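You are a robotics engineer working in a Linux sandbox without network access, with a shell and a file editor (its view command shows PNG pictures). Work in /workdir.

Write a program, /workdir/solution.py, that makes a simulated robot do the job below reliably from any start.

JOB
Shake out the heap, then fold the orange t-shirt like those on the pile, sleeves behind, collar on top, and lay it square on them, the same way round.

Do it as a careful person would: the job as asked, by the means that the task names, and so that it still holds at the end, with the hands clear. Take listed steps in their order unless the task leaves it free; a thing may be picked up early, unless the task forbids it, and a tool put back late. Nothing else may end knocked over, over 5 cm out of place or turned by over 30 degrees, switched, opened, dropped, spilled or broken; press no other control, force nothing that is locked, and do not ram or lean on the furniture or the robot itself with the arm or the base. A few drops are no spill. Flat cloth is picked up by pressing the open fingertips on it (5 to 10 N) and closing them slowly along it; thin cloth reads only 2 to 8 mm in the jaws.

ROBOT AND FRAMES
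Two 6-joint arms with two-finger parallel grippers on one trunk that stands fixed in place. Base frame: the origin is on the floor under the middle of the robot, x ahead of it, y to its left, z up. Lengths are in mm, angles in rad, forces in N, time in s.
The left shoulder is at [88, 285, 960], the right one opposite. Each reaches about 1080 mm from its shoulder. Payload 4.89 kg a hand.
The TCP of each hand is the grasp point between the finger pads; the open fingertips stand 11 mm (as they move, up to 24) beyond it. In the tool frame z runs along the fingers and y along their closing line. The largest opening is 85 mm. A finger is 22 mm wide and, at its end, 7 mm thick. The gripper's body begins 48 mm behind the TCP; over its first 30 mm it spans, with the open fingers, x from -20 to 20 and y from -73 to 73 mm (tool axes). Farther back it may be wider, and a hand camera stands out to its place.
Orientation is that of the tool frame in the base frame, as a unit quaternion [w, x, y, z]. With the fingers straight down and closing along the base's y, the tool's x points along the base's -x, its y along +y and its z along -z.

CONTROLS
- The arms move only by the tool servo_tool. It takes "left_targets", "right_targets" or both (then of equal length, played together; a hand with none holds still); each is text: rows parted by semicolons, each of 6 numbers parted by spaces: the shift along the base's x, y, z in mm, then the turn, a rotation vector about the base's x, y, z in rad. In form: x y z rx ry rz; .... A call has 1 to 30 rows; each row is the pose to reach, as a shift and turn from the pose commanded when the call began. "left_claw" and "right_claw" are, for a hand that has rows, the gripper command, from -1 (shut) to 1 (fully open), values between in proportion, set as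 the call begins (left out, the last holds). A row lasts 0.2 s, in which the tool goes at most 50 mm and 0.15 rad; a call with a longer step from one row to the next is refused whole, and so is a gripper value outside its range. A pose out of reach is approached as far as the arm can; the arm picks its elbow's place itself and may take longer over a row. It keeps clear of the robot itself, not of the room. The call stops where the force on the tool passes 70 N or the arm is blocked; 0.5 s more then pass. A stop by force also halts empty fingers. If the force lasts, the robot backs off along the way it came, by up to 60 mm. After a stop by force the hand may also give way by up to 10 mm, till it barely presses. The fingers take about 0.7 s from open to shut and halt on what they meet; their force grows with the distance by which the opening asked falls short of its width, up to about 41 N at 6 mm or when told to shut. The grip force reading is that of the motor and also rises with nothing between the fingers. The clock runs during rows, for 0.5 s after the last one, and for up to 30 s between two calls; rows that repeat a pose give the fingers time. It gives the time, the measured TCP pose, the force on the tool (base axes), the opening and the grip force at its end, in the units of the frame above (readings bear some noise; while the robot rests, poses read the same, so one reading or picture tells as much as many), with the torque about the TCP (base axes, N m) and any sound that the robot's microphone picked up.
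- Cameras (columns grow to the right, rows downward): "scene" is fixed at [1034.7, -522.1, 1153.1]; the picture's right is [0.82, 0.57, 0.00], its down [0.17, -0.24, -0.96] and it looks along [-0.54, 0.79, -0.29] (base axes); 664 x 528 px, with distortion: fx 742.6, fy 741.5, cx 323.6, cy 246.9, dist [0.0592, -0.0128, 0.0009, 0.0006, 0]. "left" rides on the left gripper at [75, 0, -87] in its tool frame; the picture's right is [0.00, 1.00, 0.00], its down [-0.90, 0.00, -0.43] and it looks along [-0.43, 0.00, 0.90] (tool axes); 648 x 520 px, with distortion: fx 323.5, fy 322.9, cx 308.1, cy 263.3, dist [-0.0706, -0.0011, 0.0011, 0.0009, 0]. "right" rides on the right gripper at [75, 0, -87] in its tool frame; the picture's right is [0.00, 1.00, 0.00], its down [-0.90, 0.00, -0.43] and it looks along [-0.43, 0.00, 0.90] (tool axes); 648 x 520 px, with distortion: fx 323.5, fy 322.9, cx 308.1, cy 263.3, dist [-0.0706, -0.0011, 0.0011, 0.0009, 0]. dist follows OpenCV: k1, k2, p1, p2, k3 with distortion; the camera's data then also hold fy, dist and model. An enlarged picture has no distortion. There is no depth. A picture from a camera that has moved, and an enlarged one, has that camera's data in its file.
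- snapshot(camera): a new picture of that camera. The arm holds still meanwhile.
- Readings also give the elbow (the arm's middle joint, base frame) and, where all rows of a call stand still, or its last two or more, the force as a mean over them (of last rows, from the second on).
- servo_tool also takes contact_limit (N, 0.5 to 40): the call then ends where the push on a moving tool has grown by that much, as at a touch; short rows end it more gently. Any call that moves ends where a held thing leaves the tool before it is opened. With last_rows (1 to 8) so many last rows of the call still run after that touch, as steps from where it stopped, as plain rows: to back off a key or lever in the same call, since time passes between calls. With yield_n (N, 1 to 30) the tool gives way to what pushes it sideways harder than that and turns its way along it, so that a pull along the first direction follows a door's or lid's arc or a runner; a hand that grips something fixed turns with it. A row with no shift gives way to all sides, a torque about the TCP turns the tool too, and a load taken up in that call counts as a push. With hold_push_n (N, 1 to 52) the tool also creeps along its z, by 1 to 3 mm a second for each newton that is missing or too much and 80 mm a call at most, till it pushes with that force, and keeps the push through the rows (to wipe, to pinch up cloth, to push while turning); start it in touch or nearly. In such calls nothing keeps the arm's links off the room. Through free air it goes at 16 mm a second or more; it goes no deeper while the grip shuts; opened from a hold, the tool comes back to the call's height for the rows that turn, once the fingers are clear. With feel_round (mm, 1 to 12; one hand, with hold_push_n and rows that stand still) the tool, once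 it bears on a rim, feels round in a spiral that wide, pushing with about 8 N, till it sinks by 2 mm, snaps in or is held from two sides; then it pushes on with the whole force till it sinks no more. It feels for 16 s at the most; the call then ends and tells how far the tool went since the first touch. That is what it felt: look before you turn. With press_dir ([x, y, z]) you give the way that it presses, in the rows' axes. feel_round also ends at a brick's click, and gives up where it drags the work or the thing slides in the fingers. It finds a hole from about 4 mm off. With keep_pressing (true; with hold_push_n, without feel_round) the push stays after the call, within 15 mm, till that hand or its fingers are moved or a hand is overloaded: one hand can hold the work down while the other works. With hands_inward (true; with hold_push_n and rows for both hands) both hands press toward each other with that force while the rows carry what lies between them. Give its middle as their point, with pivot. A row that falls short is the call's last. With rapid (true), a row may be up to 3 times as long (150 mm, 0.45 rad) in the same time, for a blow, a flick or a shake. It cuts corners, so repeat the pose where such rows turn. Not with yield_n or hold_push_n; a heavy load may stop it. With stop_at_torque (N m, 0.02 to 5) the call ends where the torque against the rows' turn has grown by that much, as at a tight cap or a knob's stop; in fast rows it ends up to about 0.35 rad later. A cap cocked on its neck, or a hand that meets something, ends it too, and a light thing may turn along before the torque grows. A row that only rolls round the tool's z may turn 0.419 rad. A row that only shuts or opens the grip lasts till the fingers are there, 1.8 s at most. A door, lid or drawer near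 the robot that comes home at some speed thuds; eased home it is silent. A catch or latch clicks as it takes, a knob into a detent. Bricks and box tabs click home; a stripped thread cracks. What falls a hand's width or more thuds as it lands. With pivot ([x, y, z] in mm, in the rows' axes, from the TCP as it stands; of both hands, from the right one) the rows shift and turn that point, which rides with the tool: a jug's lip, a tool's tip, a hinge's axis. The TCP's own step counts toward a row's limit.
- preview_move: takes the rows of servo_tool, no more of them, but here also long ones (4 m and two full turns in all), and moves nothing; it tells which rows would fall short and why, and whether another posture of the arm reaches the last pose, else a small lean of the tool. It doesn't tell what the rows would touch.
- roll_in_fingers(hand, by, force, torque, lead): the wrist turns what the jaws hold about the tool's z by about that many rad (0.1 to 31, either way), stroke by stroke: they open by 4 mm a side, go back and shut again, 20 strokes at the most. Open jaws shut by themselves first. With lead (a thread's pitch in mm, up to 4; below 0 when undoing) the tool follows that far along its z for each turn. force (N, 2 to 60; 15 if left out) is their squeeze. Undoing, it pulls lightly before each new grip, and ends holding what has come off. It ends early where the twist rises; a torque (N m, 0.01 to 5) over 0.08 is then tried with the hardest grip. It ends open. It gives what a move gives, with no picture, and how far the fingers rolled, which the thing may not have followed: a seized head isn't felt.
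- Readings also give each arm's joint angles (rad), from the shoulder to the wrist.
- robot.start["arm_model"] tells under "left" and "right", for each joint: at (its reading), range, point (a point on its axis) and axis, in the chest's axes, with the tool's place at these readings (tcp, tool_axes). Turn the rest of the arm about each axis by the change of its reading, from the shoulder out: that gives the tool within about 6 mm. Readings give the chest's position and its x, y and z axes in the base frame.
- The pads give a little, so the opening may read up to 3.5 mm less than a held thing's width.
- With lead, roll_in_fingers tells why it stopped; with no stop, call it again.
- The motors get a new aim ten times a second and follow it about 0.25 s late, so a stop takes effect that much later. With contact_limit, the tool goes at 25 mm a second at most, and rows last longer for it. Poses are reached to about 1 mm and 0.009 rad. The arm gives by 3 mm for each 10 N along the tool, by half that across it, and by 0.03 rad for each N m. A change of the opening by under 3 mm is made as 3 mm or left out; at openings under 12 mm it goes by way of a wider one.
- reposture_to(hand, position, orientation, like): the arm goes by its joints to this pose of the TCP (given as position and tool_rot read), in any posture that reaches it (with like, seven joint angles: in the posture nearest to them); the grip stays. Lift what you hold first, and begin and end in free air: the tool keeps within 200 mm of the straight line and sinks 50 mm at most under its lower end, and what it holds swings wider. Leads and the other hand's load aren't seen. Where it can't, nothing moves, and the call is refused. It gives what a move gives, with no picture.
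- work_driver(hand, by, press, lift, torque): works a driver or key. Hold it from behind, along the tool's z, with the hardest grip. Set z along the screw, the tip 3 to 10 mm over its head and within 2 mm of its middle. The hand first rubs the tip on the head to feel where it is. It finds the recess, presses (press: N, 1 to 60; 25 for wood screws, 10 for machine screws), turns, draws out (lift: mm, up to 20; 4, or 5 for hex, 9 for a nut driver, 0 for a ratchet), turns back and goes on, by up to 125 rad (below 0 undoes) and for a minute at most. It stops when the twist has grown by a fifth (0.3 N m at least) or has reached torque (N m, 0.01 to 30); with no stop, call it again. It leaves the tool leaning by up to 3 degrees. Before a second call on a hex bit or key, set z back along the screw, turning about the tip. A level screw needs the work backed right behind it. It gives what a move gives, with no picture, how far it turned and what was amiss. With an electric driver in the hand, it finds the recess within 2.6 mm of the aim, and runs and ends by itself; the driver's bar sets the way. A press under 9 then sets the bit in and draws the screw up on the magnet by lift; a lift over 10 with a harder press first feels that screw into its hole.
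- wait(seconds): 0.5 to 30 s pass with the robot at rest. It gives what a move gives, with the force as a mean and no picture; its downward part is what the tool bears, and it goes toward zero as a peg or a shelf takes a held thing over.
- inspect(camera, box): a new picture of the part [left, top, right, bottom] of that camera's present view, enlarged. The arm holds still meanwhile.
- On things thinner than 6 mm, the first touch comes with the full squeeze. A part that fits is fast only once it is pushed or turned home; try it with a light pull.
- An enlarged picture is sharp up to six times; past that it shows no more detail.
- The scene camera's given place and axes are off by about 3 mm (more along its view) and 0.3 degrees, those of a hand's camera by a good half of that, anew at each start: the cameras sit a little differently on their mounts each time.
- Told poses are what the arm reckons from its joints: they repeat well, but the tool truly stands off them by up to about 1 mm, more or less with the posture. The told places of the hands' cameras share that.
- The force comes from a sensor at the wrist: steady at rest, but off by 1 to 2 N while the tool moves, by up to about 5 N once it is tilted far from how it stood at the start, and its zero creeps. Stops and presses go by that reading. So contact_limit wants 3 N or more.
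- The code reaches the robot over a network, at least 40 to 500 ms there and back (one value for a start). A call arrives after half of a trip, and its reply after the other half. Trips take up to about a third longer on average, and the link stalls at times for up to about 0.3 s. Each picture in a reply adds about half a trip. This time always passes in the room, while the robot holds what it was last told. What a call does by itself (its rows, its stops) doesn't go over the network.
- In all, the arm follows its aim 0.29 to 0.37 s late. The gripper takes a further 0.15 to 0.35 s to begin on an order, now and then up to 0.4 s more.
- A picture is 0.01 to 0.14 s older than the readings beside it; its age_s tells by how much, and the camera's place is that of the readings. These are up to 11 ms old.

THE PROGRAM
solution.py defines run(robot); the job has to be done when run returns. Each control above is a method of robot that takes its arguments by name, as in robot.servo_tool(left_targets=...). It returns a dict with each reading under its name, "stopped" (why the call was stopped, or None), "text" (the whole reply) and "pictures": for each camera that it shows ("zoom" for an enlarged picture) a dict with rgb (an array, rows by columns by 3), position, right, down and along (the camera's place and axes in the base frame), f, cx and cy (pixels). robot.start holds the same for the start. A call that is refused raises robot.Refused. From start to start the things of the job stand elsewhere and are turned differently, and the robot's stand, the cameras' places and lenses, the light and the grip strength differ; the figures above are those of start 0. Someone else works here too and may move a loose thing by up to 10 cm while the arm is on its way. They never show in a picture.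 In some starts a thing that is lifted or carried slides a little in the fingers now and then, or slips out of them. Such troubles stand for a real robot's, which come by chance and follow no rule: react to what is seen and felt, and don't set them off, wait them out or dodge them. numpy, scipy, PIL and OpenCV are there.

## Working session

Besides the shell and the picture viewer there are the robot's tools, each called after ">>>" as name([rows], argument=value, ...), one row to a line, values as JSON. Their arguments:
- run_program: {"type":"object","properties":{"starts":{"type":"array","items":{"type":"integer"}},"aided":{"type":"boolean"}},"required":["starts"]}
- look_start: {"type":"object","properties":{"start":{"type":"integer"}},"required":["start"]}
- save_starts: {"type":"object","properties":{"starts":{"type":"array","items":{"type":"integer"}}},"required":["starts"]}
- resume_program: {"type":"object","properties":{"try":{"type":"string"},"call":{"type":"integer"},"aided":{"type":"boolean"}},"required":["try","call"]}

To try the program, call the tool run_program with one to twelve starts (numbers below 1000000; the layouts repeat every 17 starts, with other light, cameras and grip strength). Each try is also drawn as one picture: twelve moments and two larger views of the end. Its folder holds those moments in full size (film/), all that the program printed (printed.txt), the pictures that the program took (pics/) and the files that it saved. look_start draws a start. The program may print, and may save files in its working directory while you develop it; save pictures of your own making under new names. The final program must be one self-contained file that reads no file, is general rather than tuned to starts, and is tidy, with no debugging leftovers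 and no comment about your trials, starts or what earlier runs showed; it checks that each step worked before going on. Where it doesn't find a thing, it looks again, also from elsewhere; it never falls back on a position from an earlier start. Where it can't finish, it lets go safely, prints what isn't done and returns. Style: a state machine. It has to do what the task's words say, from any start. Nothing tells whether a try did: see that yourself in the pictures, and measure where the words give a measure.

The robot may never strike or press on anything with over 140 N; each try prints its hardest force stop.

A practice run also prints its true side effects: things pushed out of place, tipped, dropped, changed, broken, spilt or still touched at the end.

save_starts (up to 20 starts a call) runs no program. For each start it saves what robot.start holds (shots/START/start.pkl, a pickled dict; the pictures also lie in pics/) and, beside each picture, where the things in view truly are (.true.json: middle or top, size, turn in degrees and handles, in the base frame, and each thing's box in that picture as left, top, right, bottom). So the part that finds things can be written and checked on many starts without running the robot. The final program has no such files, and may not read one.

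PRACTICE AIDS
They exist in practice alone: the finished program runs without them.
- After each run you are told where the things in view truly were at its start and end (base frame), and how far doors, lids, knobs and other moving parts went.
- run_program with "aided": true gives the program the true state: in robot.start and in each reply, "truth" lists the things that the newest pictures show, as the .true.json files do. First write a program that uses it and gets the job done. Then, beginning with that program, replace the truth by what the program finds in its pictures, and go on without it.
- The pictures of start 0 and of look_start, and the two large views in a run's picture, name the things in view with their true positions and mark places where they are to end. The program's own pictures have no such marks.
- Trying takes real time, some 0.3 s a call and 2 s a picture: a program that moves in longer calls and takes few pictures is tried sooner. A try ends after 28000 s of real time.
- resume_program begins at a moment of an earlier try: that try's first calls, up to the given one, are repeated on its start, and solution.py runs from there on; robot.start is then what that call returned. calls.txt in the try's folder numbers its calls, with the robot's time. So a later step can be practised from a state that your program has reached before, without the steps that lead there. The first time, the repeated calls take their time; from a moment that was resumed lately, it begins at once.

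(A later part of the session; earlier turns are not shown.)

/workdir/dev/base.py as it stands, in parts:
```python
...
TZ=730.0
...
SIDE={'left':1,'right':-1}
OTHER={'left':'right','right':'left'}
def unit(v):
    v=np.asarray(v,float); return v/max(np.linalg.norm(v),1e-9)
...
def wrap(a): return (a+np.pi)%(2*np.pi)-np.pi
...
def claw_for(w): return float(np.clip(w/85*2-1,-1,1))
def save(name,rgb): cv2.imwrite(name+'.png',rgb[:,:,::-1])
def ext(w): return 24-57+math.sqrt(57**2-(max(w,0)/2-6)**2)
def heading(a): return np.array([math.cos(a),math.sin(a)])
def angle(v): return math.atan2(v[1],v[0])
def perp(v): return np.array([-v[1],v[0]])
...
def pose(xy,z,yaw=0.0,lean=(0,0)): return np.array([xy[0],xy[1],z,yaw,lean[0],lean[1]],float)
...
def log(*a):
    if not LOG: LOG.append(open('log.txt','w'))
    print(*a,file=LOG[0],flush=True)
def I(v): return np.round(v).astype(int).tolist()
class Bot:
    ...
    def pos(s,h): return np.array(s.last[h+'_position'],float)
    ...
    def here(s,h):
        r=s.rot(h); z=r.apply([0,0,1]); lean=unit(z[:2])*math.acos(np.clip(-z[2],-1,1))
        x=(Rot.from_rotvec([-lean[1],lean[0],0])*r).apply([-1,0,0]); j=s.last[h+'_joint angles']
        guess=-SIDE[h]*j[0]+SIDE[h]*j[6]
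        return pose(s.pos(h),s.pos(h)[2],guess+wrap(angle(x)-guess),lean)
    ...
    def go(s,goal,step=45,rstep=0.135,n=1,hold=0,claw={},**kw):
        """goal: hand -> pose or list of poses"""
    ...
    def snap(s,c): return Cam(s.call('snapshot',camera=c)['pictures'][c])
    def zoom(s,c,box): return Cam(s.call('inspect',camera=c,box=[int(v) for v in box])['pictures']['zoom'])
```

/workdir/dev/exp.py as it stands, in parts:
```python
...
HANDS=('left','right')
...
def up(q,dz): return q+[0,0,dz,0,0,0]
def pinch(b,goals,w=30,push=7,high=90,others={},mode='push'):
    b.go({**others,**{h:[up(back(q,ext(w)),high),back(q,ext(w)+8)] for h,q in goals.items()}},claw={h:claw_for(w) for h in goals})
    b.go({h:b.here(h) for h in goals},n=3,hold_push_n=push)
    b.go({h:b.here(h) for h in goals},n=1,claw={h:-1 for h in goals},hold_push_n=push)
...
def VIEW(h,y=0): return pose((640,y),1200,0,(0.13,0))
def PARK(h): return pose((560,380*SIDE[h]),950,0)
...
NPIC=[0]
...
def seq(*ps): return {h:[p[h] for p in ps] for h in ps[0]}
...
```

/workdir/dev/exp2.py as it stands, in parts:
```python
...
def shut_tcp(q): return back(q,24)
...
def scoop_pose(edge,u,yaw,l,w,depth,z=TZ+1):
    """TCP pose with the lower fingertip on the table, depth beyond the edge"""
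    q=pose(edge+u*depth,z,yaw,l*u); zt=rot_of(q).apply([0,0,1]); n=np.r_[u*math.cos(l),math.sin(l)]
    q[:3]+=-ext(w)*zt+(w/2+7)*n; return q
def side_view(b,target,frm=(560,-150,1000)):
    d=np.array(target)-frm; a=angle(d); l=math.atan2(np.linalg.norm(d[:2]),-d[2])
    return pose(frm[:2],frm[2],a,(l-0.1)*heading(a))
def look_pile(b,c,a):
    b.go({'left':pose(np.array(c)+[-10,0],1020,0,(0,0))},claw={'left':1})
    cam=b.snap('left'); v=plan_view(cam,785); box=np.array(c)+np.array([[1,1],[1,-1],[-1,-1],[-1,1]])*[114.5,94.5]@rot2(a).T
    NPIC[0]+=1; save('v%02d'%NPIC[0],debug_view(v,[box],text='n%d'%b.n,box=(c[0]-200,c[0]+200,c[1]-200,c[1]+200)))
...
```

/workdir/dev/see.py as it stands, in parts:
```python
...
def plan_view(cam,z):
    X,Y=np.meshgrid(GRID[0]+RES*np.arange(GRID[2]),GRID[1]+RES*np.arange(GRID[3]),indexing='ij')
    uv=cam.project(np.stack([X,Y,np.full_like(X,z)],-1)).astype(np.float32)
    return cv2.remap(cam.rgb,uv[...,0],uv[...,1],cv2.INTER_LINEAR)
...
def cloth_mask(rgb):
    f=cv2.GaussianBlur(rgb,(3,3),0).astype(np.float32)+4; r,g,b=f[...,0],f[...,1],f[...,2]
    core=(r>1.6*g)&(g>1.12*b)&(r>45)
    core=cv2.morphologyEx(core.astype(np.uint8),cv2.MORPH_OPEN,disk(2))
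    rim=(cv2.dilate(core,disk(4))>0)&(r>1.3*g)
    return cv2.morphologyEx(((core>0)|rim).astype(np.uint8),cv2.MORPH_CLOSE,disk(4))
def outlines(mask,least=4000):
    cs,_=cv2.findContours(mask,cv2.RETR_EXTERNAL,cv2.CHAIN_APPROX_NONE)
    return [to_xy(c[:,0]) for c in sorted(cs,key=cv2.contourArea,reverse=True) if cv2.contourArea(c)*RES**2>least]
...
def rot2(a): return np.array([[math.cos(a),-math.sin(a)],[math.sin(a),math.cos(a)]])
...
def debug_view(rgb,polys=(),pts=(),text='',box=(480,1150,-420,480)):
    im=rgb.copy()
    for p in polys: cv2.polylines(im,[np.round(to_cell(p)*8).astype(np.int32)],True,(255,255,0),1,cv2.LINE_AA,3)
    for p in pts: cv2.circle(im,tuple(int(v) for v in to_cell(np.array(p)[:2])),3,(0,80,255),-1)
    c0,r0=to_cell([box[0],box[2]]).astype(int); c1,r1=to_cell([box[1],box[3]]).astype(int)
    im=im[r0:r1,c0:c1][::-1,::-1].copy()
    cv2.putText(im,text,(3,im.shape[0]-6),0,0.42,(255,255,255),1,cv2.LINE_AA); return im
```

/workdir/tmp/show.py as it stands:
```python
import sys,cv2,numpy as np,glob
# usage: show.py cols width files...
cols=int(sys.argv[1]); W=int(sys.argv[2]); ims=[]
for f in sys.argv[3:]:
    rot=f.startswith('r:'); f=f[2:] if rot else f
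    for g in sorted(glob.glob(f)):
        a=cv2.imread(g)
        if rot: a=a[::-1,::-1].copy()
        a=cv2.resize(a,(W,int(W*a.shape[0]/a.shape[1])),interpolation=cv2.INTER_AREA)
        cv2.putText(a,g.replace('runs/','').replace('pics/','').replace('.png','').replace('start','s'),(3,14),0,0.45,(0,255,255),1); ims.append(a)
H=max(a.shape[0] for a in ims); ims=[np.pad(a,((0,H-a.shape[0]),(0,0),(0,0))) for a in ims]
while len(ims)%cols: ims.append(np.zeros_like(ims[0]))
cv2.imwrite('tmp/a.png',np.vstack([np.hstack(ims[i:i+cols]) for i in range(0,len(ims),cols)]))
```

View /workdir/tmp/a.png

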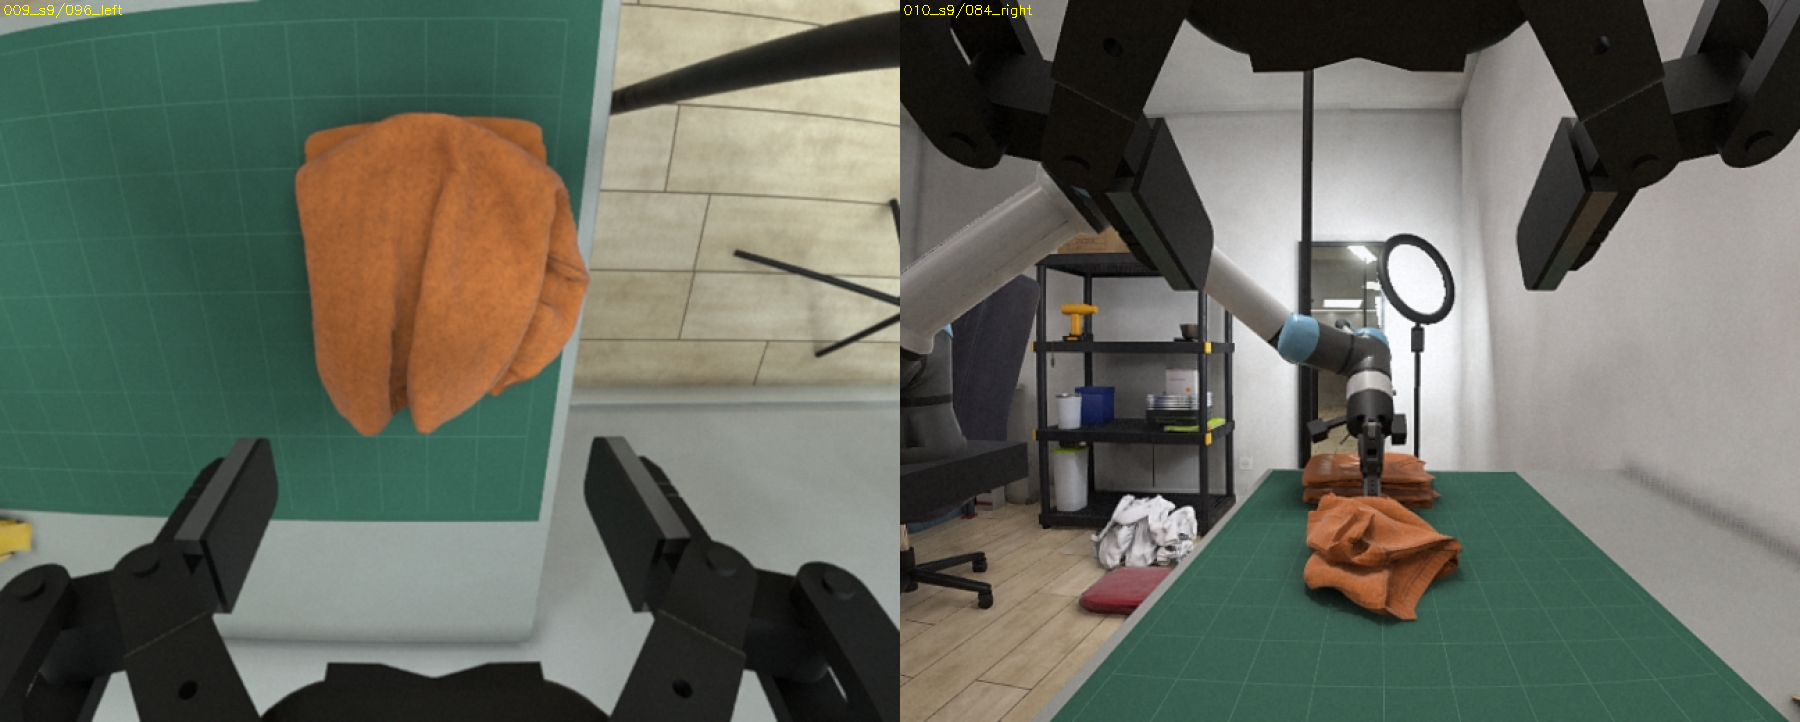

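```bash
cd /workdir && cat >> dev/exp2.py <<'E'
from scipy.interpolate import CubicSpline
def grab_edge(b,edge,u,y0,l=0.45,w=50,depth=-8,slide=0,other=None):
    h='left'; q=scoop_pose(edge,u,y0,l,w,depth); q0=scoop_pose(edge,u,y0,l,w,depth-slide)
    b.go({h:[up(q0,80),up(q0,6)],'right':other},claw={h:claw_for(w)})
    b.go({h:up(q0,-8)},contact_limit=3); dz=b.pos(h)[2]-q0[2]; log('dz',dz)
    if slide: b.go({h:up(q,dz+1.0)},step=10); b.snap('left')
    b.go({h:b.here(h)},n=1,claw={h:-1}); b.snap('left')
def tow(b,way,head,ell,cuts=()):
    """way: rows x,y,height,lean"""
    h='left'; way=np.array(way,float); s=np.r_[0,np.cumsum(np.linalg.norm(np.diff(way[:,:2],axis=0),axis=1))]
    t=np.linspace(0,s[-1],int(s[-1]/25))[1:]; xy=CubicSpline(s,way[:,:2],bc_type='natural')(t); z=np.interp(t,s,way[:,2]); l=np.interp(t,s,way[:,3])
    y0=b.here(h)[3]; tail=way[0,:2]-heading(head)*ell; a=head; path=[]
    for p,zz,ll in zip(xy,z,l):
        d=unit(p-tail); tail=p-d*ell; a+=wrap(angle(d)-a); path.append(shut_tcp(pose(p,TZ+zz,y0+a-head,-ll*d)))
    log('end heading',math.degrees(a)); k0=0
    for k in [int(np.searchsorted(t,s[c])) for c in cuts]+[len(path)]:
        b.go({h:path[k0:k]},step=40); k0=k; b.snap('right'); b.snap('left')
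    g=b.here(h); b.go({h:[g]*3+[g+[*(d*30),5,0,0,0],g+[*(d*35),80,0,0,0]]},claw={h:claw_for(30)}); b.snap('right')
E
cat > dev/run.py <<'E'
def run(robot):
    b=Bot(robot); log('wall',time.time()); c=(788,544); a=math.radians(3)
    other=side_view(b,(*c,730),(800,-200,1100)); u=heading(0.04); v=perp(u)
    if V==1:
        grab_edge(b,np.array([930,92.]),-v,0.04,other=other)
        tow(b,[(930,76,3,0.45),(900,150,14,0.6),(810,270,14,0.5),(793,350,14,0.4),(792,420,66,0.2),(789,520,56,-0.1),(784,618,54,-0.45)],np.pi/2+0.04,172,(4,5))
    if V==2:
        grab_edge(b,np.array([821,-6.]),u,0.04-np.pi/2,l=0.9,w=45,depth=30,slide=45,other=other)
        tow(b,[(865,-4,18,0.9),(780,20,20,0.9),(750,110,20,0.9),(810,250,20,0.7),(880,380,66,0.3),(890,490,66,0.2),(815,560,62,0.5),(705,542,60,0.9)],np.pi+0.04,150,(4,5))
    if V==3:
        q=pose((930,-6),TZ+60,-1.0,(0.2,0)); b.go({'left':[up(q,80),q],'right':other},claw={'left':1})
        q=pose((880,-6),TZ+60,-1.0); b.go({'left':q}); b.go({'left':up(q,-45)},contact_limit=3); b.snap('left')
        q=b.here('left'); b.go({'left':q+[-120,0,0,0,0,0]},step=15,hold_push_n=3); b.snap('left'); b.snap('right')
        b.go({'left':up(b.here('left'),60)}); q=pose((810,-6),TZ+60,-1.0); b.go({'left':q}); b.go({'left':up(q,-45)},contact_limit=3)
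        q=b.here('left'); b.go({'left':q+[0,0,0,1.57,0,0]},hold_push_n=3); b.snap('left'); b.snap('right')
        b.go({'left':up(b.here('left'),200)}); b.snap('left'); b.snap('scene'); return
    if V==4:
        d=heading(0.04-0.7); grab_edge(b,np.array([821,86.]),d,0.04-0.7-np.pi/2+np.pi,l=0.45,w=55,other=other)
        tow(b,[(835,74,3,0.45),(805,150,14,0.6),(840,290,14,0.5),(860,400,64,0.3),(810,520,58,0.0),(688,616,54,0.0)],np.pi-0.66,190,(3,4))
    look_pile(b,c,a)
E
cat > tmp/mk.sh <<'E'
#!/bin/bash
cd /workdir; (cat dev/base.py dev/see.py dev/exp.py dev/exp2.py dev/run.py; echo "V=$1") > solution.py; python3 -c "import solution"
E
chmod +x tmp/mk.sh; tmp/mk.sh 1; sed -n 50,55p runs/009_start9/calls.txt
```

```text
50 143.2 s servo_tool
51 146.3 s servo_tool
52 149.9 s servo_tool
53 150.3 s inspect
54 151.0 s snapshot
55 155.1 s servo_tool
```

>>> resume_program(try="009_start9", call=52)

```text
start 9: the program ran to its end; ended at 181 s after 17 calls; force stops 0; side effects: none; picture: runs/011_start9/film.png
truly, at the start (base frame, mm): orange t-shirt middle [863.0, 207.0, 762.0], its own corners (two of the hem, then the upper outer ends) [[789.0, 235.0, 731.0], [859.0, 213.0, 731.0], [869.0, 97.0, 731.0], [844.0, 300.0, 731.0]], the middle of its top edge [931.0, 153.0, 735.0], 21% lying open; folded orange t-shirt middle [788.0, 544.0, 761.0], turned -87.0 degrees; folded orange t-shirt middle [799.0, 538.0, 740.0], turned -90.0 degrees
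truly, at the end (base frame, mm): orange t-shirt middle [784.0, 553.0, 764.0], its own corners (two of the hem, then the upper outer ends) [[885.0, 627.0, 774.0], [900.0, 534.0, 740.0], [778.0, 552.0, 762.0], [786.0, 538.0, 766.0]], the middle of its top edge [882.0, 562.0, 755.0], 26% lying open; folded orange t-shirt middle [785.0, 665.0, 761.0], turned -91.0 degrees; folded orange t-shirt middle [794.0, 633.0, 740.0], turned -92.0 degrees
```

```bash
/workdir/tmp/mk.sh 2
```

```text
(no output)
```

>>> resume_program(try="009_start9", call=52)

```text
start 9: the program ran to its end; ended at 182 s after 19 calls; force stops 0; side effects: none; picture: runs/012_start9/film.png
truly, at the start (base frame, mm): orange t-shirt middle [863.0, 207.0, 762.0], its own corners (two of the hem, then the upper outer ends) [[789.0, 235.0, 731.0], [859.0, 213.0, 731.0], [869.0, 97.0, 731.0], [844.0, 300.0, 731.0]], the middle of its top edge [931.0, 153.0, 735.0], 21% lying open; folded orange t-shirt middle [788.0, 544.0, 761.0], turned -87.0 degrees; folded orange t-shirt middle [799.0, 538.0, 740.0], turned -90.0 degrees
truly, at the end (base frame, mm): orange t-shirt middle [815.0, 193.0, 744.0], its own corners (two of the hem, then the upper outer ends) [[886.0, 85.0, 748.0], [797.0, 85.0, 762.0], [815.0, 196.0, 738.0], [802.0, 190.0, 747.0]], the middle of its top edge [830.0, 87.0, 732.0], 26% lying open; folded orange t-shirt middle [788.0, 544.0, 761.0], turned -87.0 degrees; folded orange t-shirt middle [799.0, 538.0, 740.0], turned -90.0 degrees
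```

```bash
/workdir/tmp/mk.sh 3
```

```text
(no output)
```

>>> resume_program(try="009_start9", call=52)

```text
start 9: the program ran to its end; ended at 178 s after 16 calls; force stops 0; side effects: none; picture: runs/013_start9/film.png
truly, at the start (base frame, mm): orange t-shirt middle [863.0, 207.0, 762.0], its own corners (two of the hem, then the upper outer ends) [[789.0, 235.0, 731.0], [859.0, 213.0, 731.0], [869.0, 97.0, 731.0], [844.0, 300.0, 731.0]], the middle of its top edge [931.0, 153.0, 735.0], 21% lying open; folded orange t-shirt middle [788.0, 544.0, 761.0], turned -87.0 degrees; folded orange t-shirt middle [799.0, 538.0, 740.0], turned -90.0 degrees
truly, at the end (base frame, mm): orange t-shirt middle [810.0, -15.0, 743.0], its own corners (two of the hem, then the upper outer ends) [[761.0, 105.0, 748.0], [845.0, 82.0, 764.0], [810.0, -19.0, 738.0], [823.0, -15.0, 749.0]], the middle of its top edge [816.0, 90.0, 732.0], 27% lying open; duster middle [1132.0, -63.0, 747.0], its own corners [[1091.0, 54.0, 732.0], [1140.0, -21.0, 731.0], [1183.0, -157.0, 731.0], [1151.0, 3.0, 733.0]], 22% lying open
```

```bash
/workdir/tmp/mk.sh 4
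```

```text
(no output)
```

>>> resume_program(try="009_start9", call=52)

```text
start 9: the program ran to its end; ended at 180 s after 17 calls; force stops 0; side effects: none; picture: runs/014_start9/film.png
truly, at the start (base frame, mm): orange t-shirt middle [863.0, 207.0, 762.0], its own corners (two of the hem, then the upper outer ends) [[789.0, 235.0, 731.0], [859.0, 213.0, 731.0], [869.0, 97.0, 731.0], [844.0, 300.0, 731.0]], the middle of its top edge [931.0, 153.0, 735.0], 21% lying open; folded orange t-shirt middle [788.0, 544.0, 761.0], turned -87.0 degrees; folded orange t-shirt middle [799.0, 538.0, 740.0], turned -90.0 degrees
truly, at the end (base frame, mm): orange t-shirt middle [741.0, 528.0, 768.0], its own corners (two of the hem, then the upper outer ends) [[853.0, 562.0, 754.0], [836.0, 461.0, 735.0], [741.0, 522.0, 774.0], [738.0, 509.0, 776.0]], the middle of its top edge [844.0, 496.0, 732.0], 27% lying open; folded orange t-shirt middle [699.0, 619.0, 761.0], turned -83.0 degrees; folded orange t-shirt middle [735.0, 597.0, 740.0], turned -86.0 degrees
```

```bash
cd /workdir; grep -h -A1 -i 'blocked\|UNREACH\|end head' runs/01[1-4]_start9/log.txt | cut -c1-200; python3 tmp/show.py 5 380 'runs/01[1-4]_start9/pics/*left.png'; cp tmp/a.png tmp/b.png;  python3 tmp/show.py 4 480 'r:runs/01[1-4]_start9/pics/*right.png'
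```

```text
end heading 96.3598683656671
5 servo real 73 t 166.5  L [790, 414, 810] y0.26 l0.24 F[0.7, 0.7, -1.4] w6.8
--
end heading 145.00890454848368
7 servo real 48 t 166.8  L [801, 255, 768] y-2.90 l0.71 F[0.4, 0.5, -2.2] w5.2
--
end heading 124.31175816810787
5 servo real 46 t 166.1  L [859, 396, 810] y0.08 l0.33 F[0.8, 0.1, -1.3] w6.8
```

View /workdir/tmp/b.png

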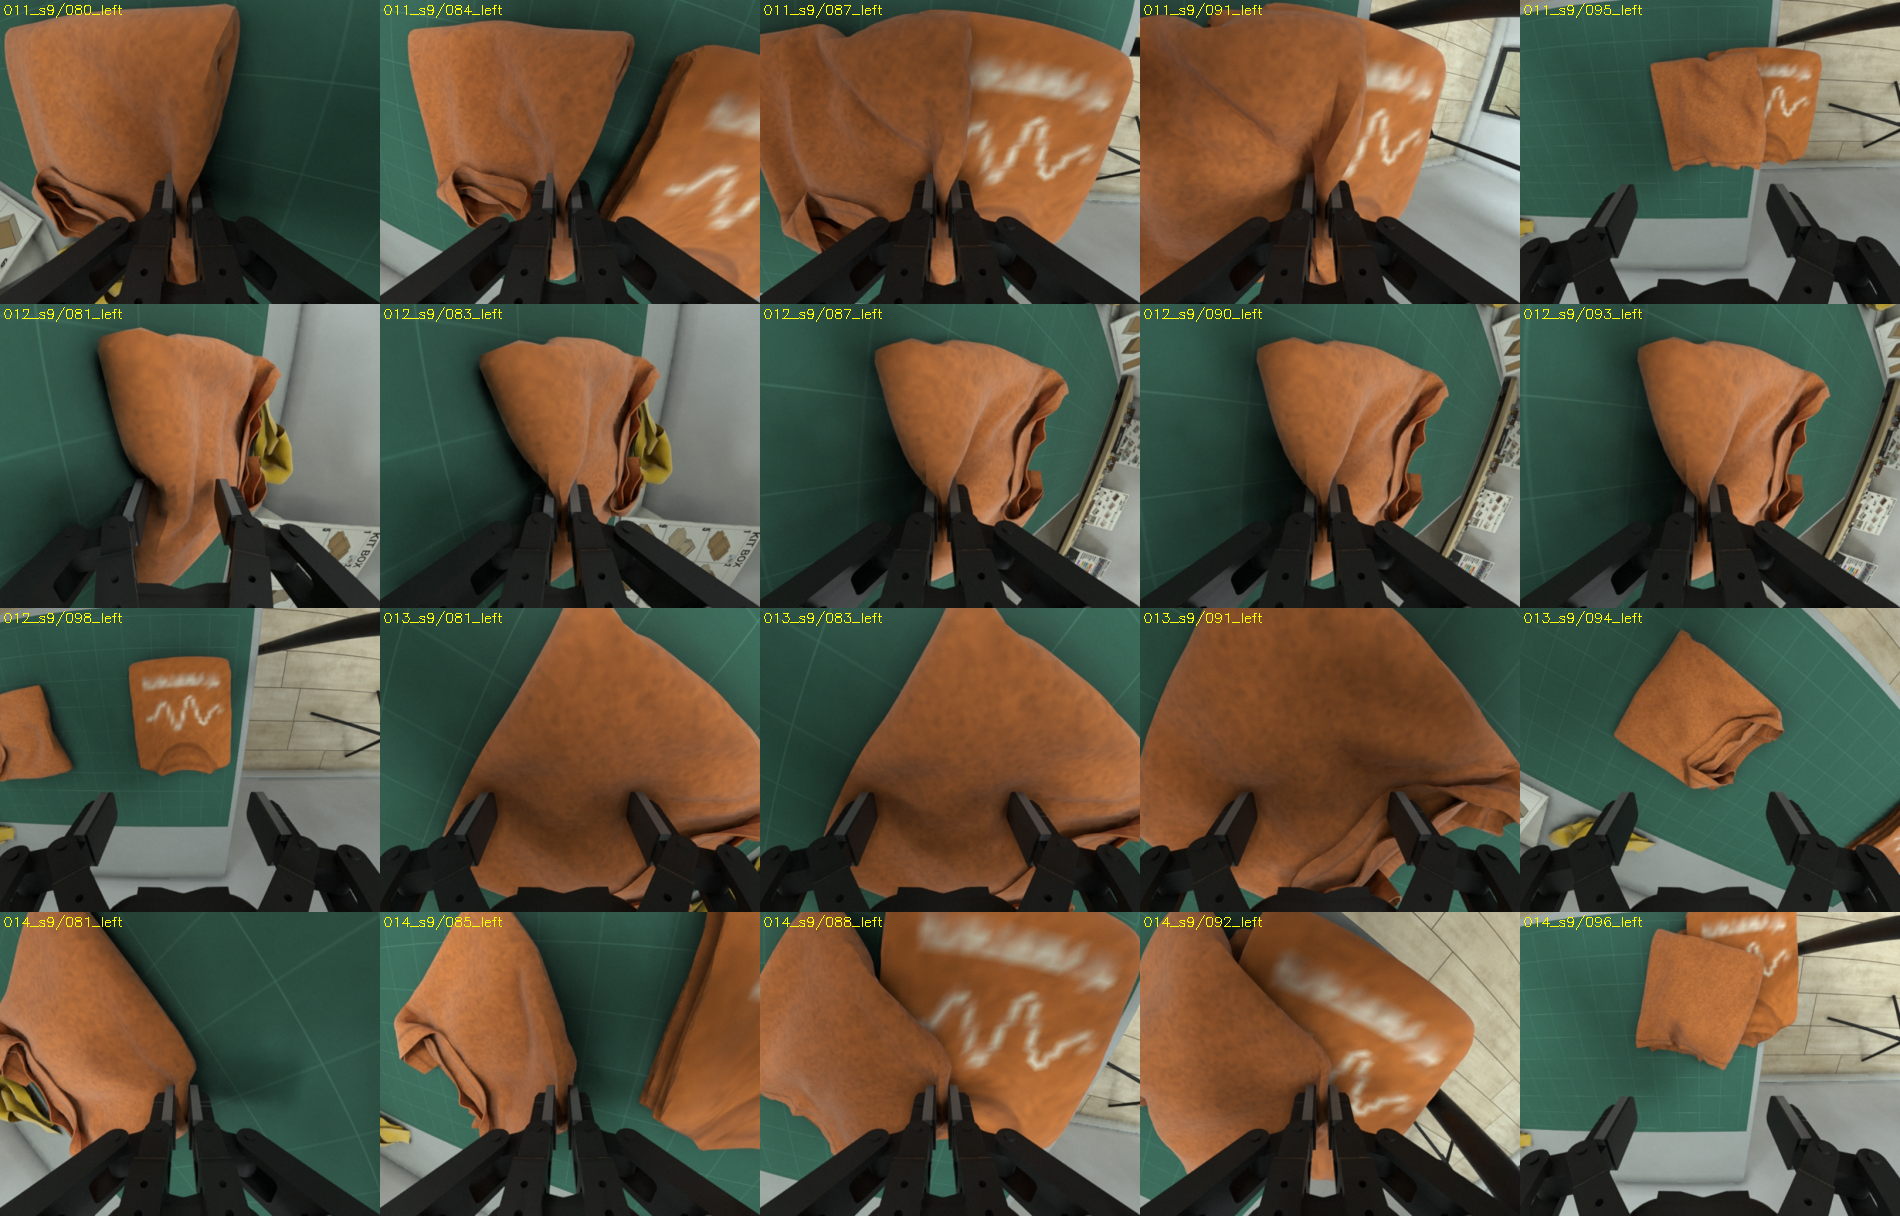

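```bash
cd /workdir && cat >> dev/exp2.py <<'E'
def hang_carry(b,edge,u,L,e,u2,dyaw,inset=18,lean_top=0.0,p=1.35):
    h='left'; y0=b.here(h)[3]; y1=y0+dyaw; L-=inset; l0=np.linalg.norm(b.here(h)[4:])
    def curve(t): return L*math.cos(t)**(2/p),L*math.sin(t)**(2/p)
    tail=edge+u*(L+inset); path=[]
    for t in np.linspace(0,1.57,6)[1:]:
        s,z=curve(t); path.append(shut_tcp(pose(tail-u*s-u*t*20,TZ+z+8,y0,u*l0*(1-t/1.57))))
    top=772+L+35; path.append(shut_tcp(pose(tail-u*40,top,y0)))
    b.go({h:path},step=30); b.snap('left')
    tail=e+u2*(L+inset)
    b.go({h:shut_tcp(pose(tail-u2*10,top,y1,u2*lean_top))},step=30,hold=2); b.snap('right'); b.snap('left')
    path=[shut_tcp(pose(tail-u2*curve(t)[0],772+12+curve(t)[1]-12*t/1.57,y1,u2*(lean_top+(0.85-lean_top)*(1-t/1.57)))) for t in np.linspace(1.45,0,8)]
    b.go({h:path[:4]},step=25); b.snap('right'); b.snap('left')
    b.go({h:path[4:]},step=25); b.snap('right')
    g=b.here(h); b.go({h:[g]*3+[g+[*(-u2*35),12,0,0,0],g+[*(-u2*40),80,0,0,0]]},claw={h:claw_for(26)}); b.snap('right')
E
cat > dev/run.py <<'E'
def run(robot):
    b=Bot(robot); log('wall',time.time()); c=np.array((788,544.)); a=math.radians(3)
    other=side_view(b,(*c,850),(720,0,1000)); u=heading(0.04); v=perp(u)
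    if V==1:
        edge=np.array([925,92.]); grab_edge(b,edge,-v,0.04,other=other,w=55)
        hang_carry(b,edge,-v,187,c-[100,0],heading(0),np.pi/2-0.04)
    if V==2:
        edge=np.array([821,86.]); d=heading(0.04-0.7); grab_edge(b,edge,d,0.04-0.7-np.pi/2+np.pi,l=0.45,w=55,other=other)
        hang_carry(b,edge,d,275,c+rot2(a)@[-114,-94],heading(a+0.7),a+0.7+0.66,inset=25)
    if V==3:
        edge=np.array([821,-6.]); grab_edge(b,edge,u,0.04-np.pi/2,l=0.7,w=50,depth=15,slide=30,other=other)
        hang_carry(b,edge,u,215,c-heading(a)*114,heading(a),a-0.04)
    look_pile(b,c,a)
E
tmp/mk.sh 1
```

```text
(no output)
```

>>> resume_program(try="009_start9", call=52)

```text
start 9: the program ran to its end; ended at 189 s after 18 calls; force stops 0; side effects: none; picture: runs/015_start9/film.png
truly, at the start (base frame, mm): orange t-shirt middle [863.0, 207.0, 762.0], its own corners (two of the hem, then the upper outer ends) [[789.0, 235.0, 731.0], [859.0, 213.0, 731.0], [869.0, 97.0, 731.0], [844.0, 300.0, 731.0]], the middle of its top edge [931.0, 153.0, 735.0], 21% lying open; folded orange t-shirt middle [788.0, 544.0, 761.0], turned -87.0 degrees; folded orange t-shirt middle [799.0, 538.0, 740.0], turned -90.0 degrees
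truly, at the end (base frame, mm): orange t-shirt middle [798.0, 512.0, 782.0], its own corners (two of the hem, then the upper outer ends) [[750.0, 621.0, 773.0], [929.0, 552.0, 732.0], [890.0, 445.0, 765.0], [810.0, 518.0, 788.0]], the middle of its top edge [802.0, 558.0, 773.0], 30% lying open; folded orange t-shirt middle [787.0, 544.0, 761.0], turned -87.0 degrees; folded orange t-shirt middle [798.0, 538.0, 740.0], turned -90.0 degrees
```

```bash
/workdir/tmp/mk.sh 2
```

```text
(no output)
```

>>> resume_program(try="009_start9", call=52)

```text
start 9: the program ran to its end; ended at 193 s after 18 calls; force stops 0; side effects: none; picture: runs/016_start9/film.png
truly, at the start (base frame, mm): orange t-shirt middle [863.0, 207.0, 762.0], its own corners (two of the hem, then the upper outer ends) [[789.0, 235.0, 731.0], [859.0, 213.0, 731.0], [869.0, 97.0, 731.0], [844.0, 300.0, 731.0]], the middle of its top edge [931.0, 153.0, 735.0], 21% lying open; folded orange t-shirt middle [788.0, 544.0, 761.0], turned -87.0 degrees; folded orange t-shirt middle [799.0, 538.0, 740.0], turned -90.0 degrees
truly, at the end (base frame, mm): orange t-shirt middle [803.0, 516.0, 789.0], its own corners (two of the hem, then the upper outer ends) [[744.0, 598.0, 773.0], [903.0, 560.0, 756.0], [920.0, 491.0, 741.0], [817.0, 504.0, 795.0]], the middle of its top edge [821.0, 568.0, 785.0], 26% lying open; folded orange t-shirt middle [788.0, 544.0, 761.0], turned -87.0 degrees; folded orange t-shirt middle [799.0, 538.0, 740.0], turned -90.0 degrees
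```

```bash
/workdir/tmp/mk.sh 3
```

```text
(no output)
```

>>> resume_program(try="009_start9", call=52)

```text
start 9: the program ran to its end; ended at 182 s after 20 calls; force stops 0; side effects: none; picture: runs/017_start9/film.png
truly, at the start (base frame, mm): orange t-shirt middle [863.0, 207.0, 762.0], its own corners (two of the hem, then the upper outer ends) [[789.0, 235.0, 731.0], [859.0, 213.0, 731.0], [869.0, 97.0, 731.0], [844.0, 300.0, 731.0]], the middle of its top edge [931.0, 153.0, 735.0], 21% lying open; folded orange t-shirt middle [788.0, 544.0, 761.0], turned -87.0 degrees; folded orange t-shirt middle [799.0, 538.0, 740.0], turned -90.0 degrees
truly, at the end (base frame, mm): orange t-shirt middle [920.0, -5.0, 744.0], its own corners (two of the hem, then the upper outer ends) [[1036.0, 53.0, 750.0], [1017.0, -30.0, 766.0], [916.0, -4.0, 737.0], [923.0, -18.0, 748.0]], the middle of its top edge [1025.0, -2.0, 732.0], 26% lying open; folded orange t-shirt middle [788.0, 544.0, 761.0], turned -87.0 degrees; folded orange t-shirt middle [799.0, 538.0, 740.0], turned -90.0 degrees
```

```bash
cd /workdir; grep -h -A1 -i 'blocked\|UNREACH\|end head' runs/01[5-7]_start9/log.txt | cut -c1-200; python3 tmp/show.py 5 380 'runs/01[5-7]_start9/pics/*left.png'; cp tmp/a.png tmp/b.png;  python3 - <<'E'
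import glob,cv2,numpy as np
ims=[cv2.resize(cv2.imread(g)[::-1,::-1][170:470,150:520],(444,360)) for g in sorted(glob.glob('runs/01[5-7]_start9/pics/*right.png'))]
cv2.imwrite('tmp/a.png',np.vstack([np.hstack(ims[i:i+4]) for i in range(0,len(ims),4)]))
E
```

```text
7 servo real 75 t 173.6 stopped in row 24 (left hand): the arm was blocked; the commanded pose is now the measured L [883, 571, 1082] y2.21 l0.07 F[1.0, -0.6, -1.0] w6.8
   text the left forearm leant on something, up to 25 N | stops so far: 1 | stopped in row 24 (left hand): the arm was blocked; the commanded pose is now the measured one
10 servo real 85 t 176.4 stopped in row 3 (left hand): the arm was blocked (forearm on something outside); the comm L [880, 581, 1074] y2.24 l0.06 F[1.6, -0.7, -0.6] w6.8
   text the left forearm leant on something, up to 57 N | hardest press of base, trunk or arm so far: 50 N | stops so far: 2 | stopped in row 3 (left hand): the arm was blocked (forearm on something o
13 servo real 111 t 183.0  L [684, 453, 798] y2.33 l0.84 F[3.2, 1.2, 2.0] w6.8
```

View /workdir/tmp/b.png

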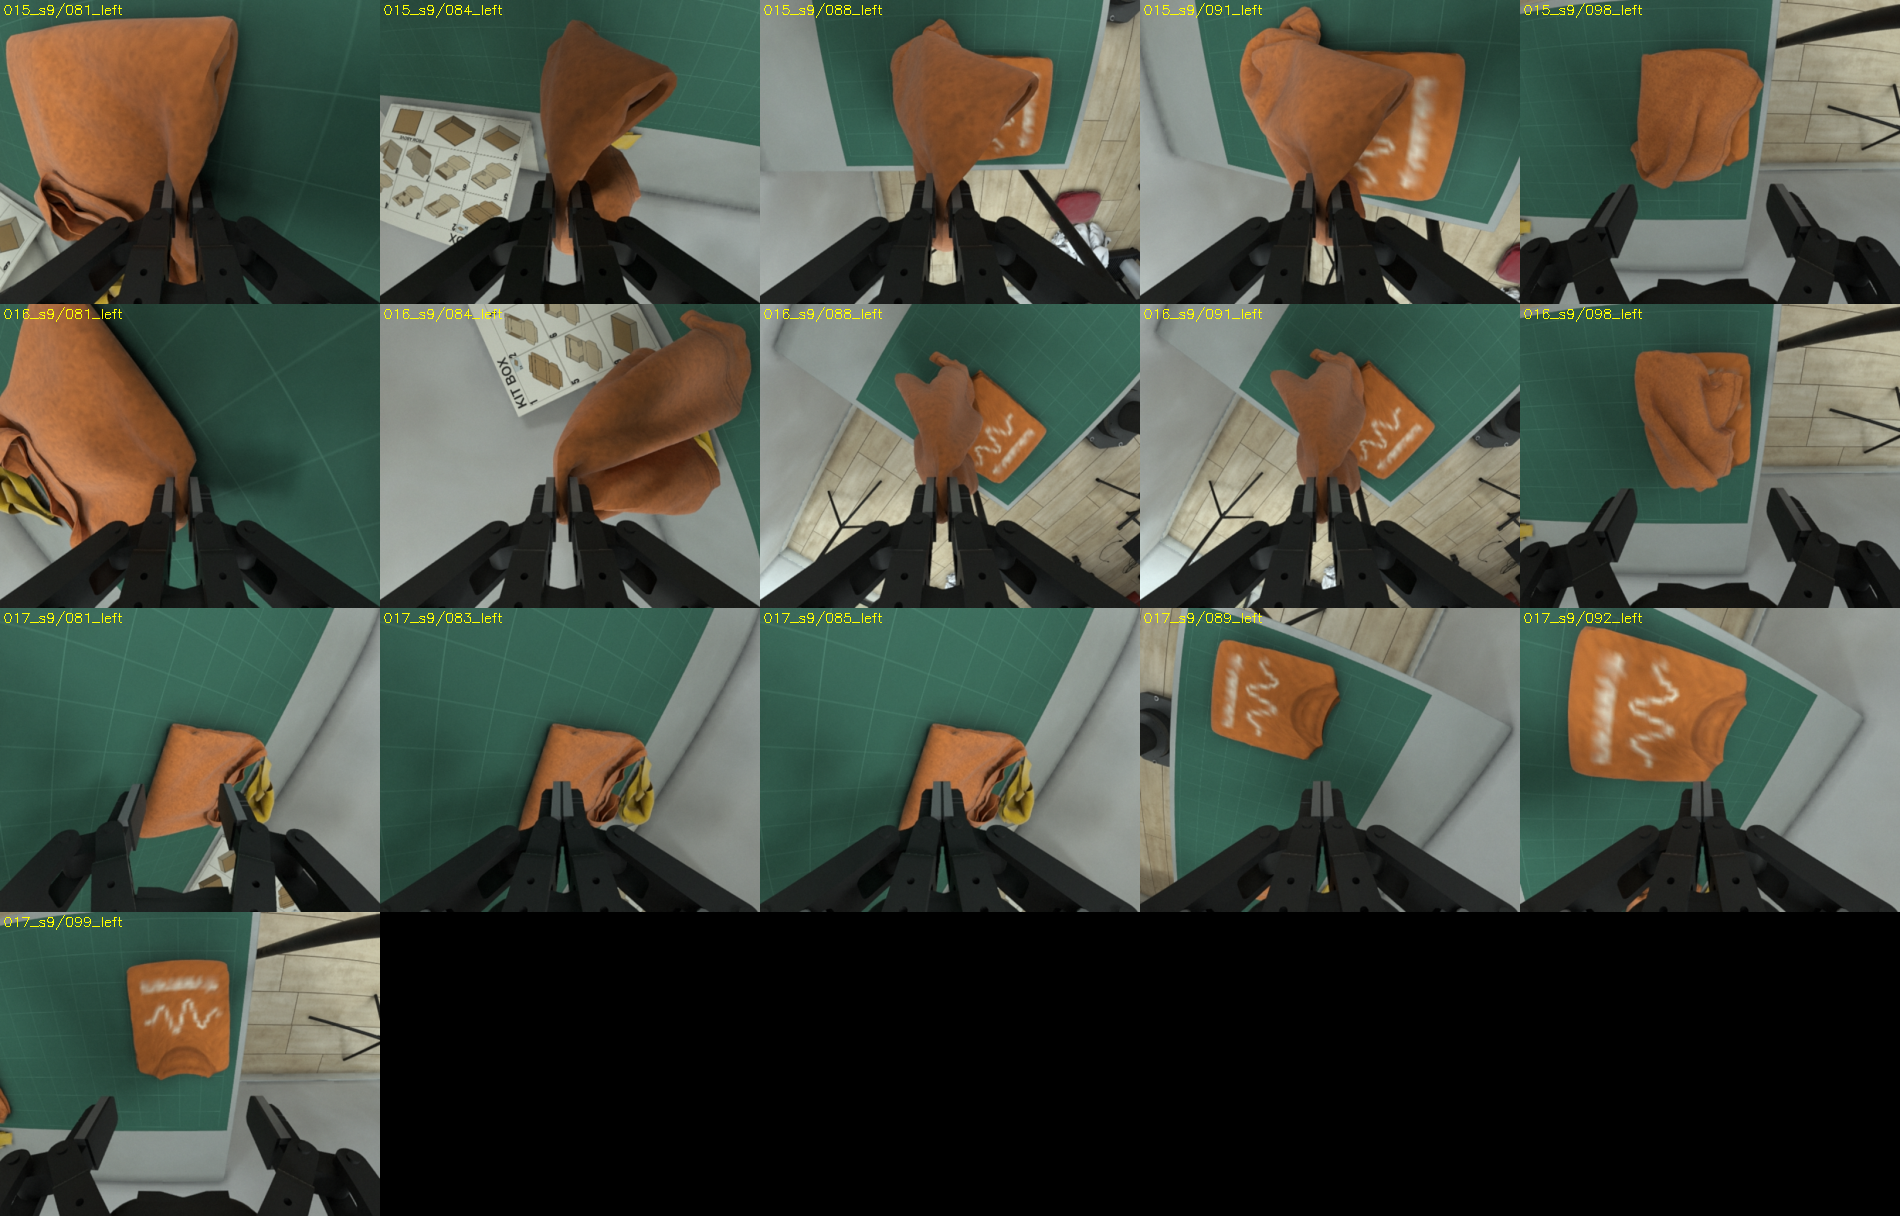

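View /workdir/tmp/a.png

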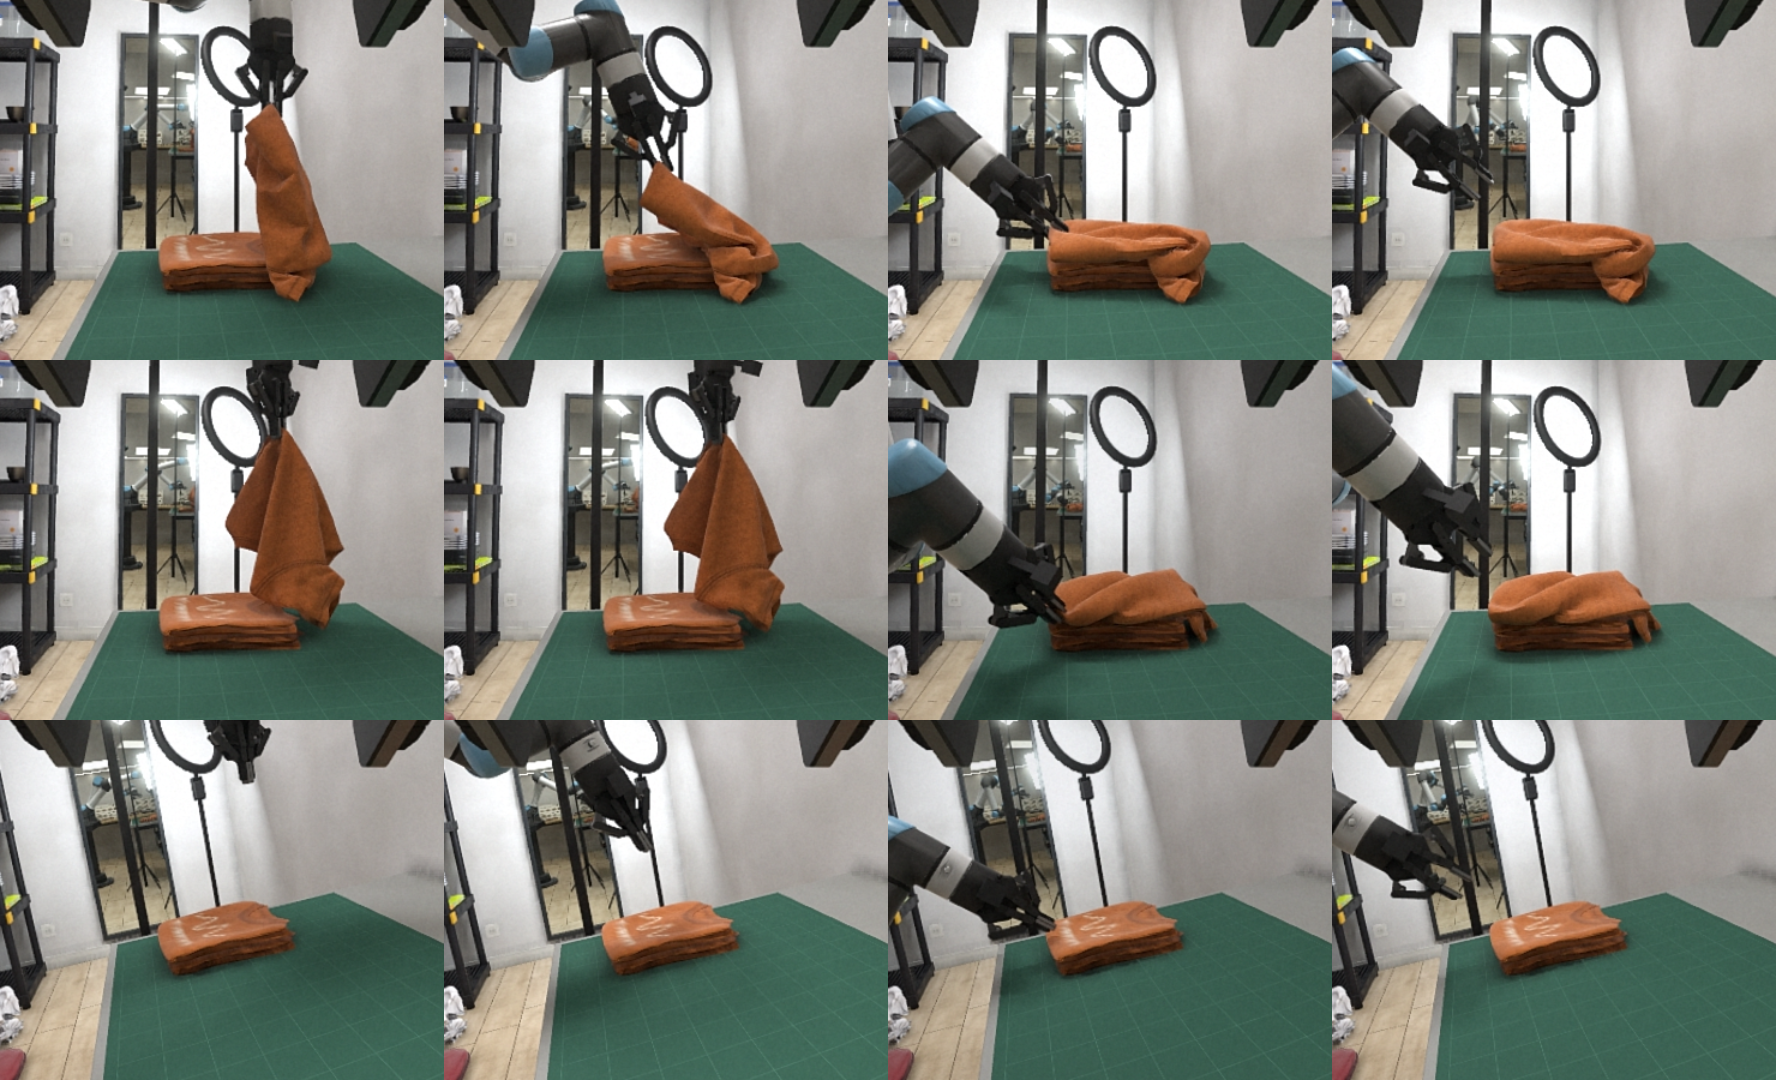

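```bash
cd /workdir && head -8 runs/017_start9/log.txt | cut -c1-330; cat >> dev/exp2.py <<'E'
def slide(b,h,p,to,y0,turn,ztop,push=4,other=None,w=85):
    q=pose(p,ztop+ext(w)+12,y0); g={h:[up(q,70),q]}
    if other is not None: g[OTHER[h]]=other
    b.go(g,claw={h:claw_for(w)}); b.go({h:up(q,-45)},contact_limit=3); b.go({h:b.here(h)},n=3,hold_push_n=push)
    q=b.here(h); b.go({h:pose(to,q[2],y0+turn)},step=20,hold_push_n=push); b.snap(h); b.go({h:up(b.here(h),70)})
def rects(b,h='right',y=100,z=760):
    b.go({h:VIEW(h,y),OTHER[h]:PARK(OTHER[h])},claw={h:1})
    c=b.zoom(h,[90,0,530,353]); v=plan_view(c,z); os_=outlines(cloth_mask(v)); out=[]
    for o in os_:
        (cx,cy),(l,w),a=cv2.minAreaRect(o.astype(np.float32)); a=math.radians(a)
        if abs(math.cos(a))<0.7: l,w,a=w,l,a+np.pi/2
        out.append((np.array([cx,cy]),l,w,wrap(2*a)/2)); log('rect',I([cx,cy,l,w,math.degrees(wrap(2*a)/2)]))
    NPIC[0]+=1; save('v%02d'%NPIC[0],debug_view(v,[c+np.array([[1,1],[1,-1],[-1,-1],[-1,1]])*[l/2,w/2]@rot2(a).T for c,l,w,a in out],text='n%d'%b.n,box=(540,1120,-200,450)))
    return sorted(out,key=lambda r:r[0][1])
def two(mid,a,D,z,lean):
    return {h:shut_tcp(pose(np.array(mid)+SIDE[h]*D/2*perp(heading(a)),z,a-SIDE[h]*np.pi/2,lean*heading(a))) for h in HANDS}
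def flip_carry(b,pk,pile,w=44,D=140,p=1.35,inset=16):
    c,L,W,a=pk; u=heading(a); e=c+u*(L/2-w/2+8)
    pinch(b,{h:pose(e+SIDE[h]*D/2*perp(u),TZ+8,a-SIDE[h]*np.pi/2) for h in HANDS},w=w,high=70); b.snap('left')
    L=L-inset; tail=e-u*L
    def curve(t): return L*math.cos(t)**(2/p),L*math.sin(t)**(2/p)
    top=772+L+30
    b.go(seq(*[two(tail+u*(curve(t)[0]+10*t),a,D+2*t,TZ+8+curve(t)[1],0) for t in np.linspace(0,1.57,6)[1:]],two(tail+u*30,a,D+4,top,0.3)),step=30); b.snap('scene')
    c,a=pile; u=heading(a); tail=c+u*112
    b.go(seq(two(tail+u*5,a,D+4,top,0.8)),step=30,hold=2); b.snap('scene'); b.snap('right')
    path=[two(tail-u*curve(t)[0],a,D+4,772+10+curve(t)[1]-10*t/1.57,0.8+0.15*(1-t/1.57)) for t in np.linspace(1.45,0,8)]
    b.go(seq(*path[:4]),step=25); b.snap('scene'); b.snap('right'); b.go(seq(*path[4:]),step=25); b.snap('right')
    g={h:b.here(h) for h in HANDS}; b.go({h:[g[h]]*3+[g[h]+[*(-u*40),10,0,0,0],g[h]+[*(-u*45),80,0,0,0]] for h in HANDS},claw={h:claw_for(26) for h in HANDS})
E
cat > dev/run.py <<'E'
def run(robot):
    b=Bot(robot); log('wall',time.time()); c=np.array((788,544.)); a=math.radians(3)
    slide(b,'right',(880,-6),(800,-20),1.9,-np.pi-0.04,760,push=3,other=PARK('left'))
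    slide(b,'left',c+[0,-25],(730,245),-1.57,-a,772,push=8,other=PARK('right'))
    pk,pile=rects(b); b.snap('scene')
    flip_carry(b,pk,(np.array([730,270.]),0.0))
    rects(b)
    slide(b,'left',(730,245),c+[0,-25],-1.57,a,800,push=8,other=PARK('right'))
    look_pile(b,c+[0,-40],a)
E
tmp/mk.sh 1
```

```text
wall 1798199152.6925204
1 servo real 1 t 153.5  L [766, 71, 868] y-1.22 l0.56 F[2.3, 0.3, -1.2] w50.5 R [708, -3, 1029] y1.24 l1.03 F[-1.6, -0.3, 4.5] w85.2
2 servo real 2 t 154.8  L [767, 69, 866] y-1.23 l0.56 F[1.4, 0.2, -0.2] w50.5
dz 98.62211880413463
3 servo real 3 t 156.0  L [767, 69, 866] y-1.23 l0.56 F[1.4, 0.2, -0.2] w50.5
5 servo real 5 t 158.7  L [767, 69, 866] y-1.23 l0.56 F[0.9, 0.0, -0.6] w0.0
7 servo real 6 t 160.6  L [767, 69, 866] y-1.23 l0.56 F[1.4, 0.1, 0.0] w0.0
9 servo real 9 t 166.3  L [878, 549, 1028] y-1.22 l0.01 F[1.1, 0.0, 0.2] w0.0
```

>>> resume_program(try="009_start9", call=52, aided=true)

```text
start 9: the program ran to its end; ended at 239 s after 40 calls; force stops 0; side effects: none; picture: runs/018_start9/film.png
truly, at the start (base frame, mm): orange t-shirt middle [863.0, 207.0, 762.0], its own corners (two of the hem, then the upper outer ends) [[789.0, 235.0, 731.0], [859.0, 213.0, 731.0], [869.0, 97.0, 731.0], [844.0, 300.0, 731.0]], the middle of its top edge [931.0, 153.0, 735.0], 21% lying open; folded orange t-shirt middle [788.0, 544.0, 761.0], turned -87.0 degrees; folded orange t-shirt middle [799.0, 538.0, 740.0], turned -90.0 degrees
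truly, at the end (base frame, mm): orange t-shirt middle [772.0, 533.0, 786.0], its own corners (two of the hem, then the upper outer ends) [[847.0, 449.0, 774.0], [846.0, 610.0, 776.0], [796.0, 534.0, 791.0], [779.0, 544.0, 785.0]], the middle of its top edge [897.0, 533.0, 773.0], 30% lying open
```

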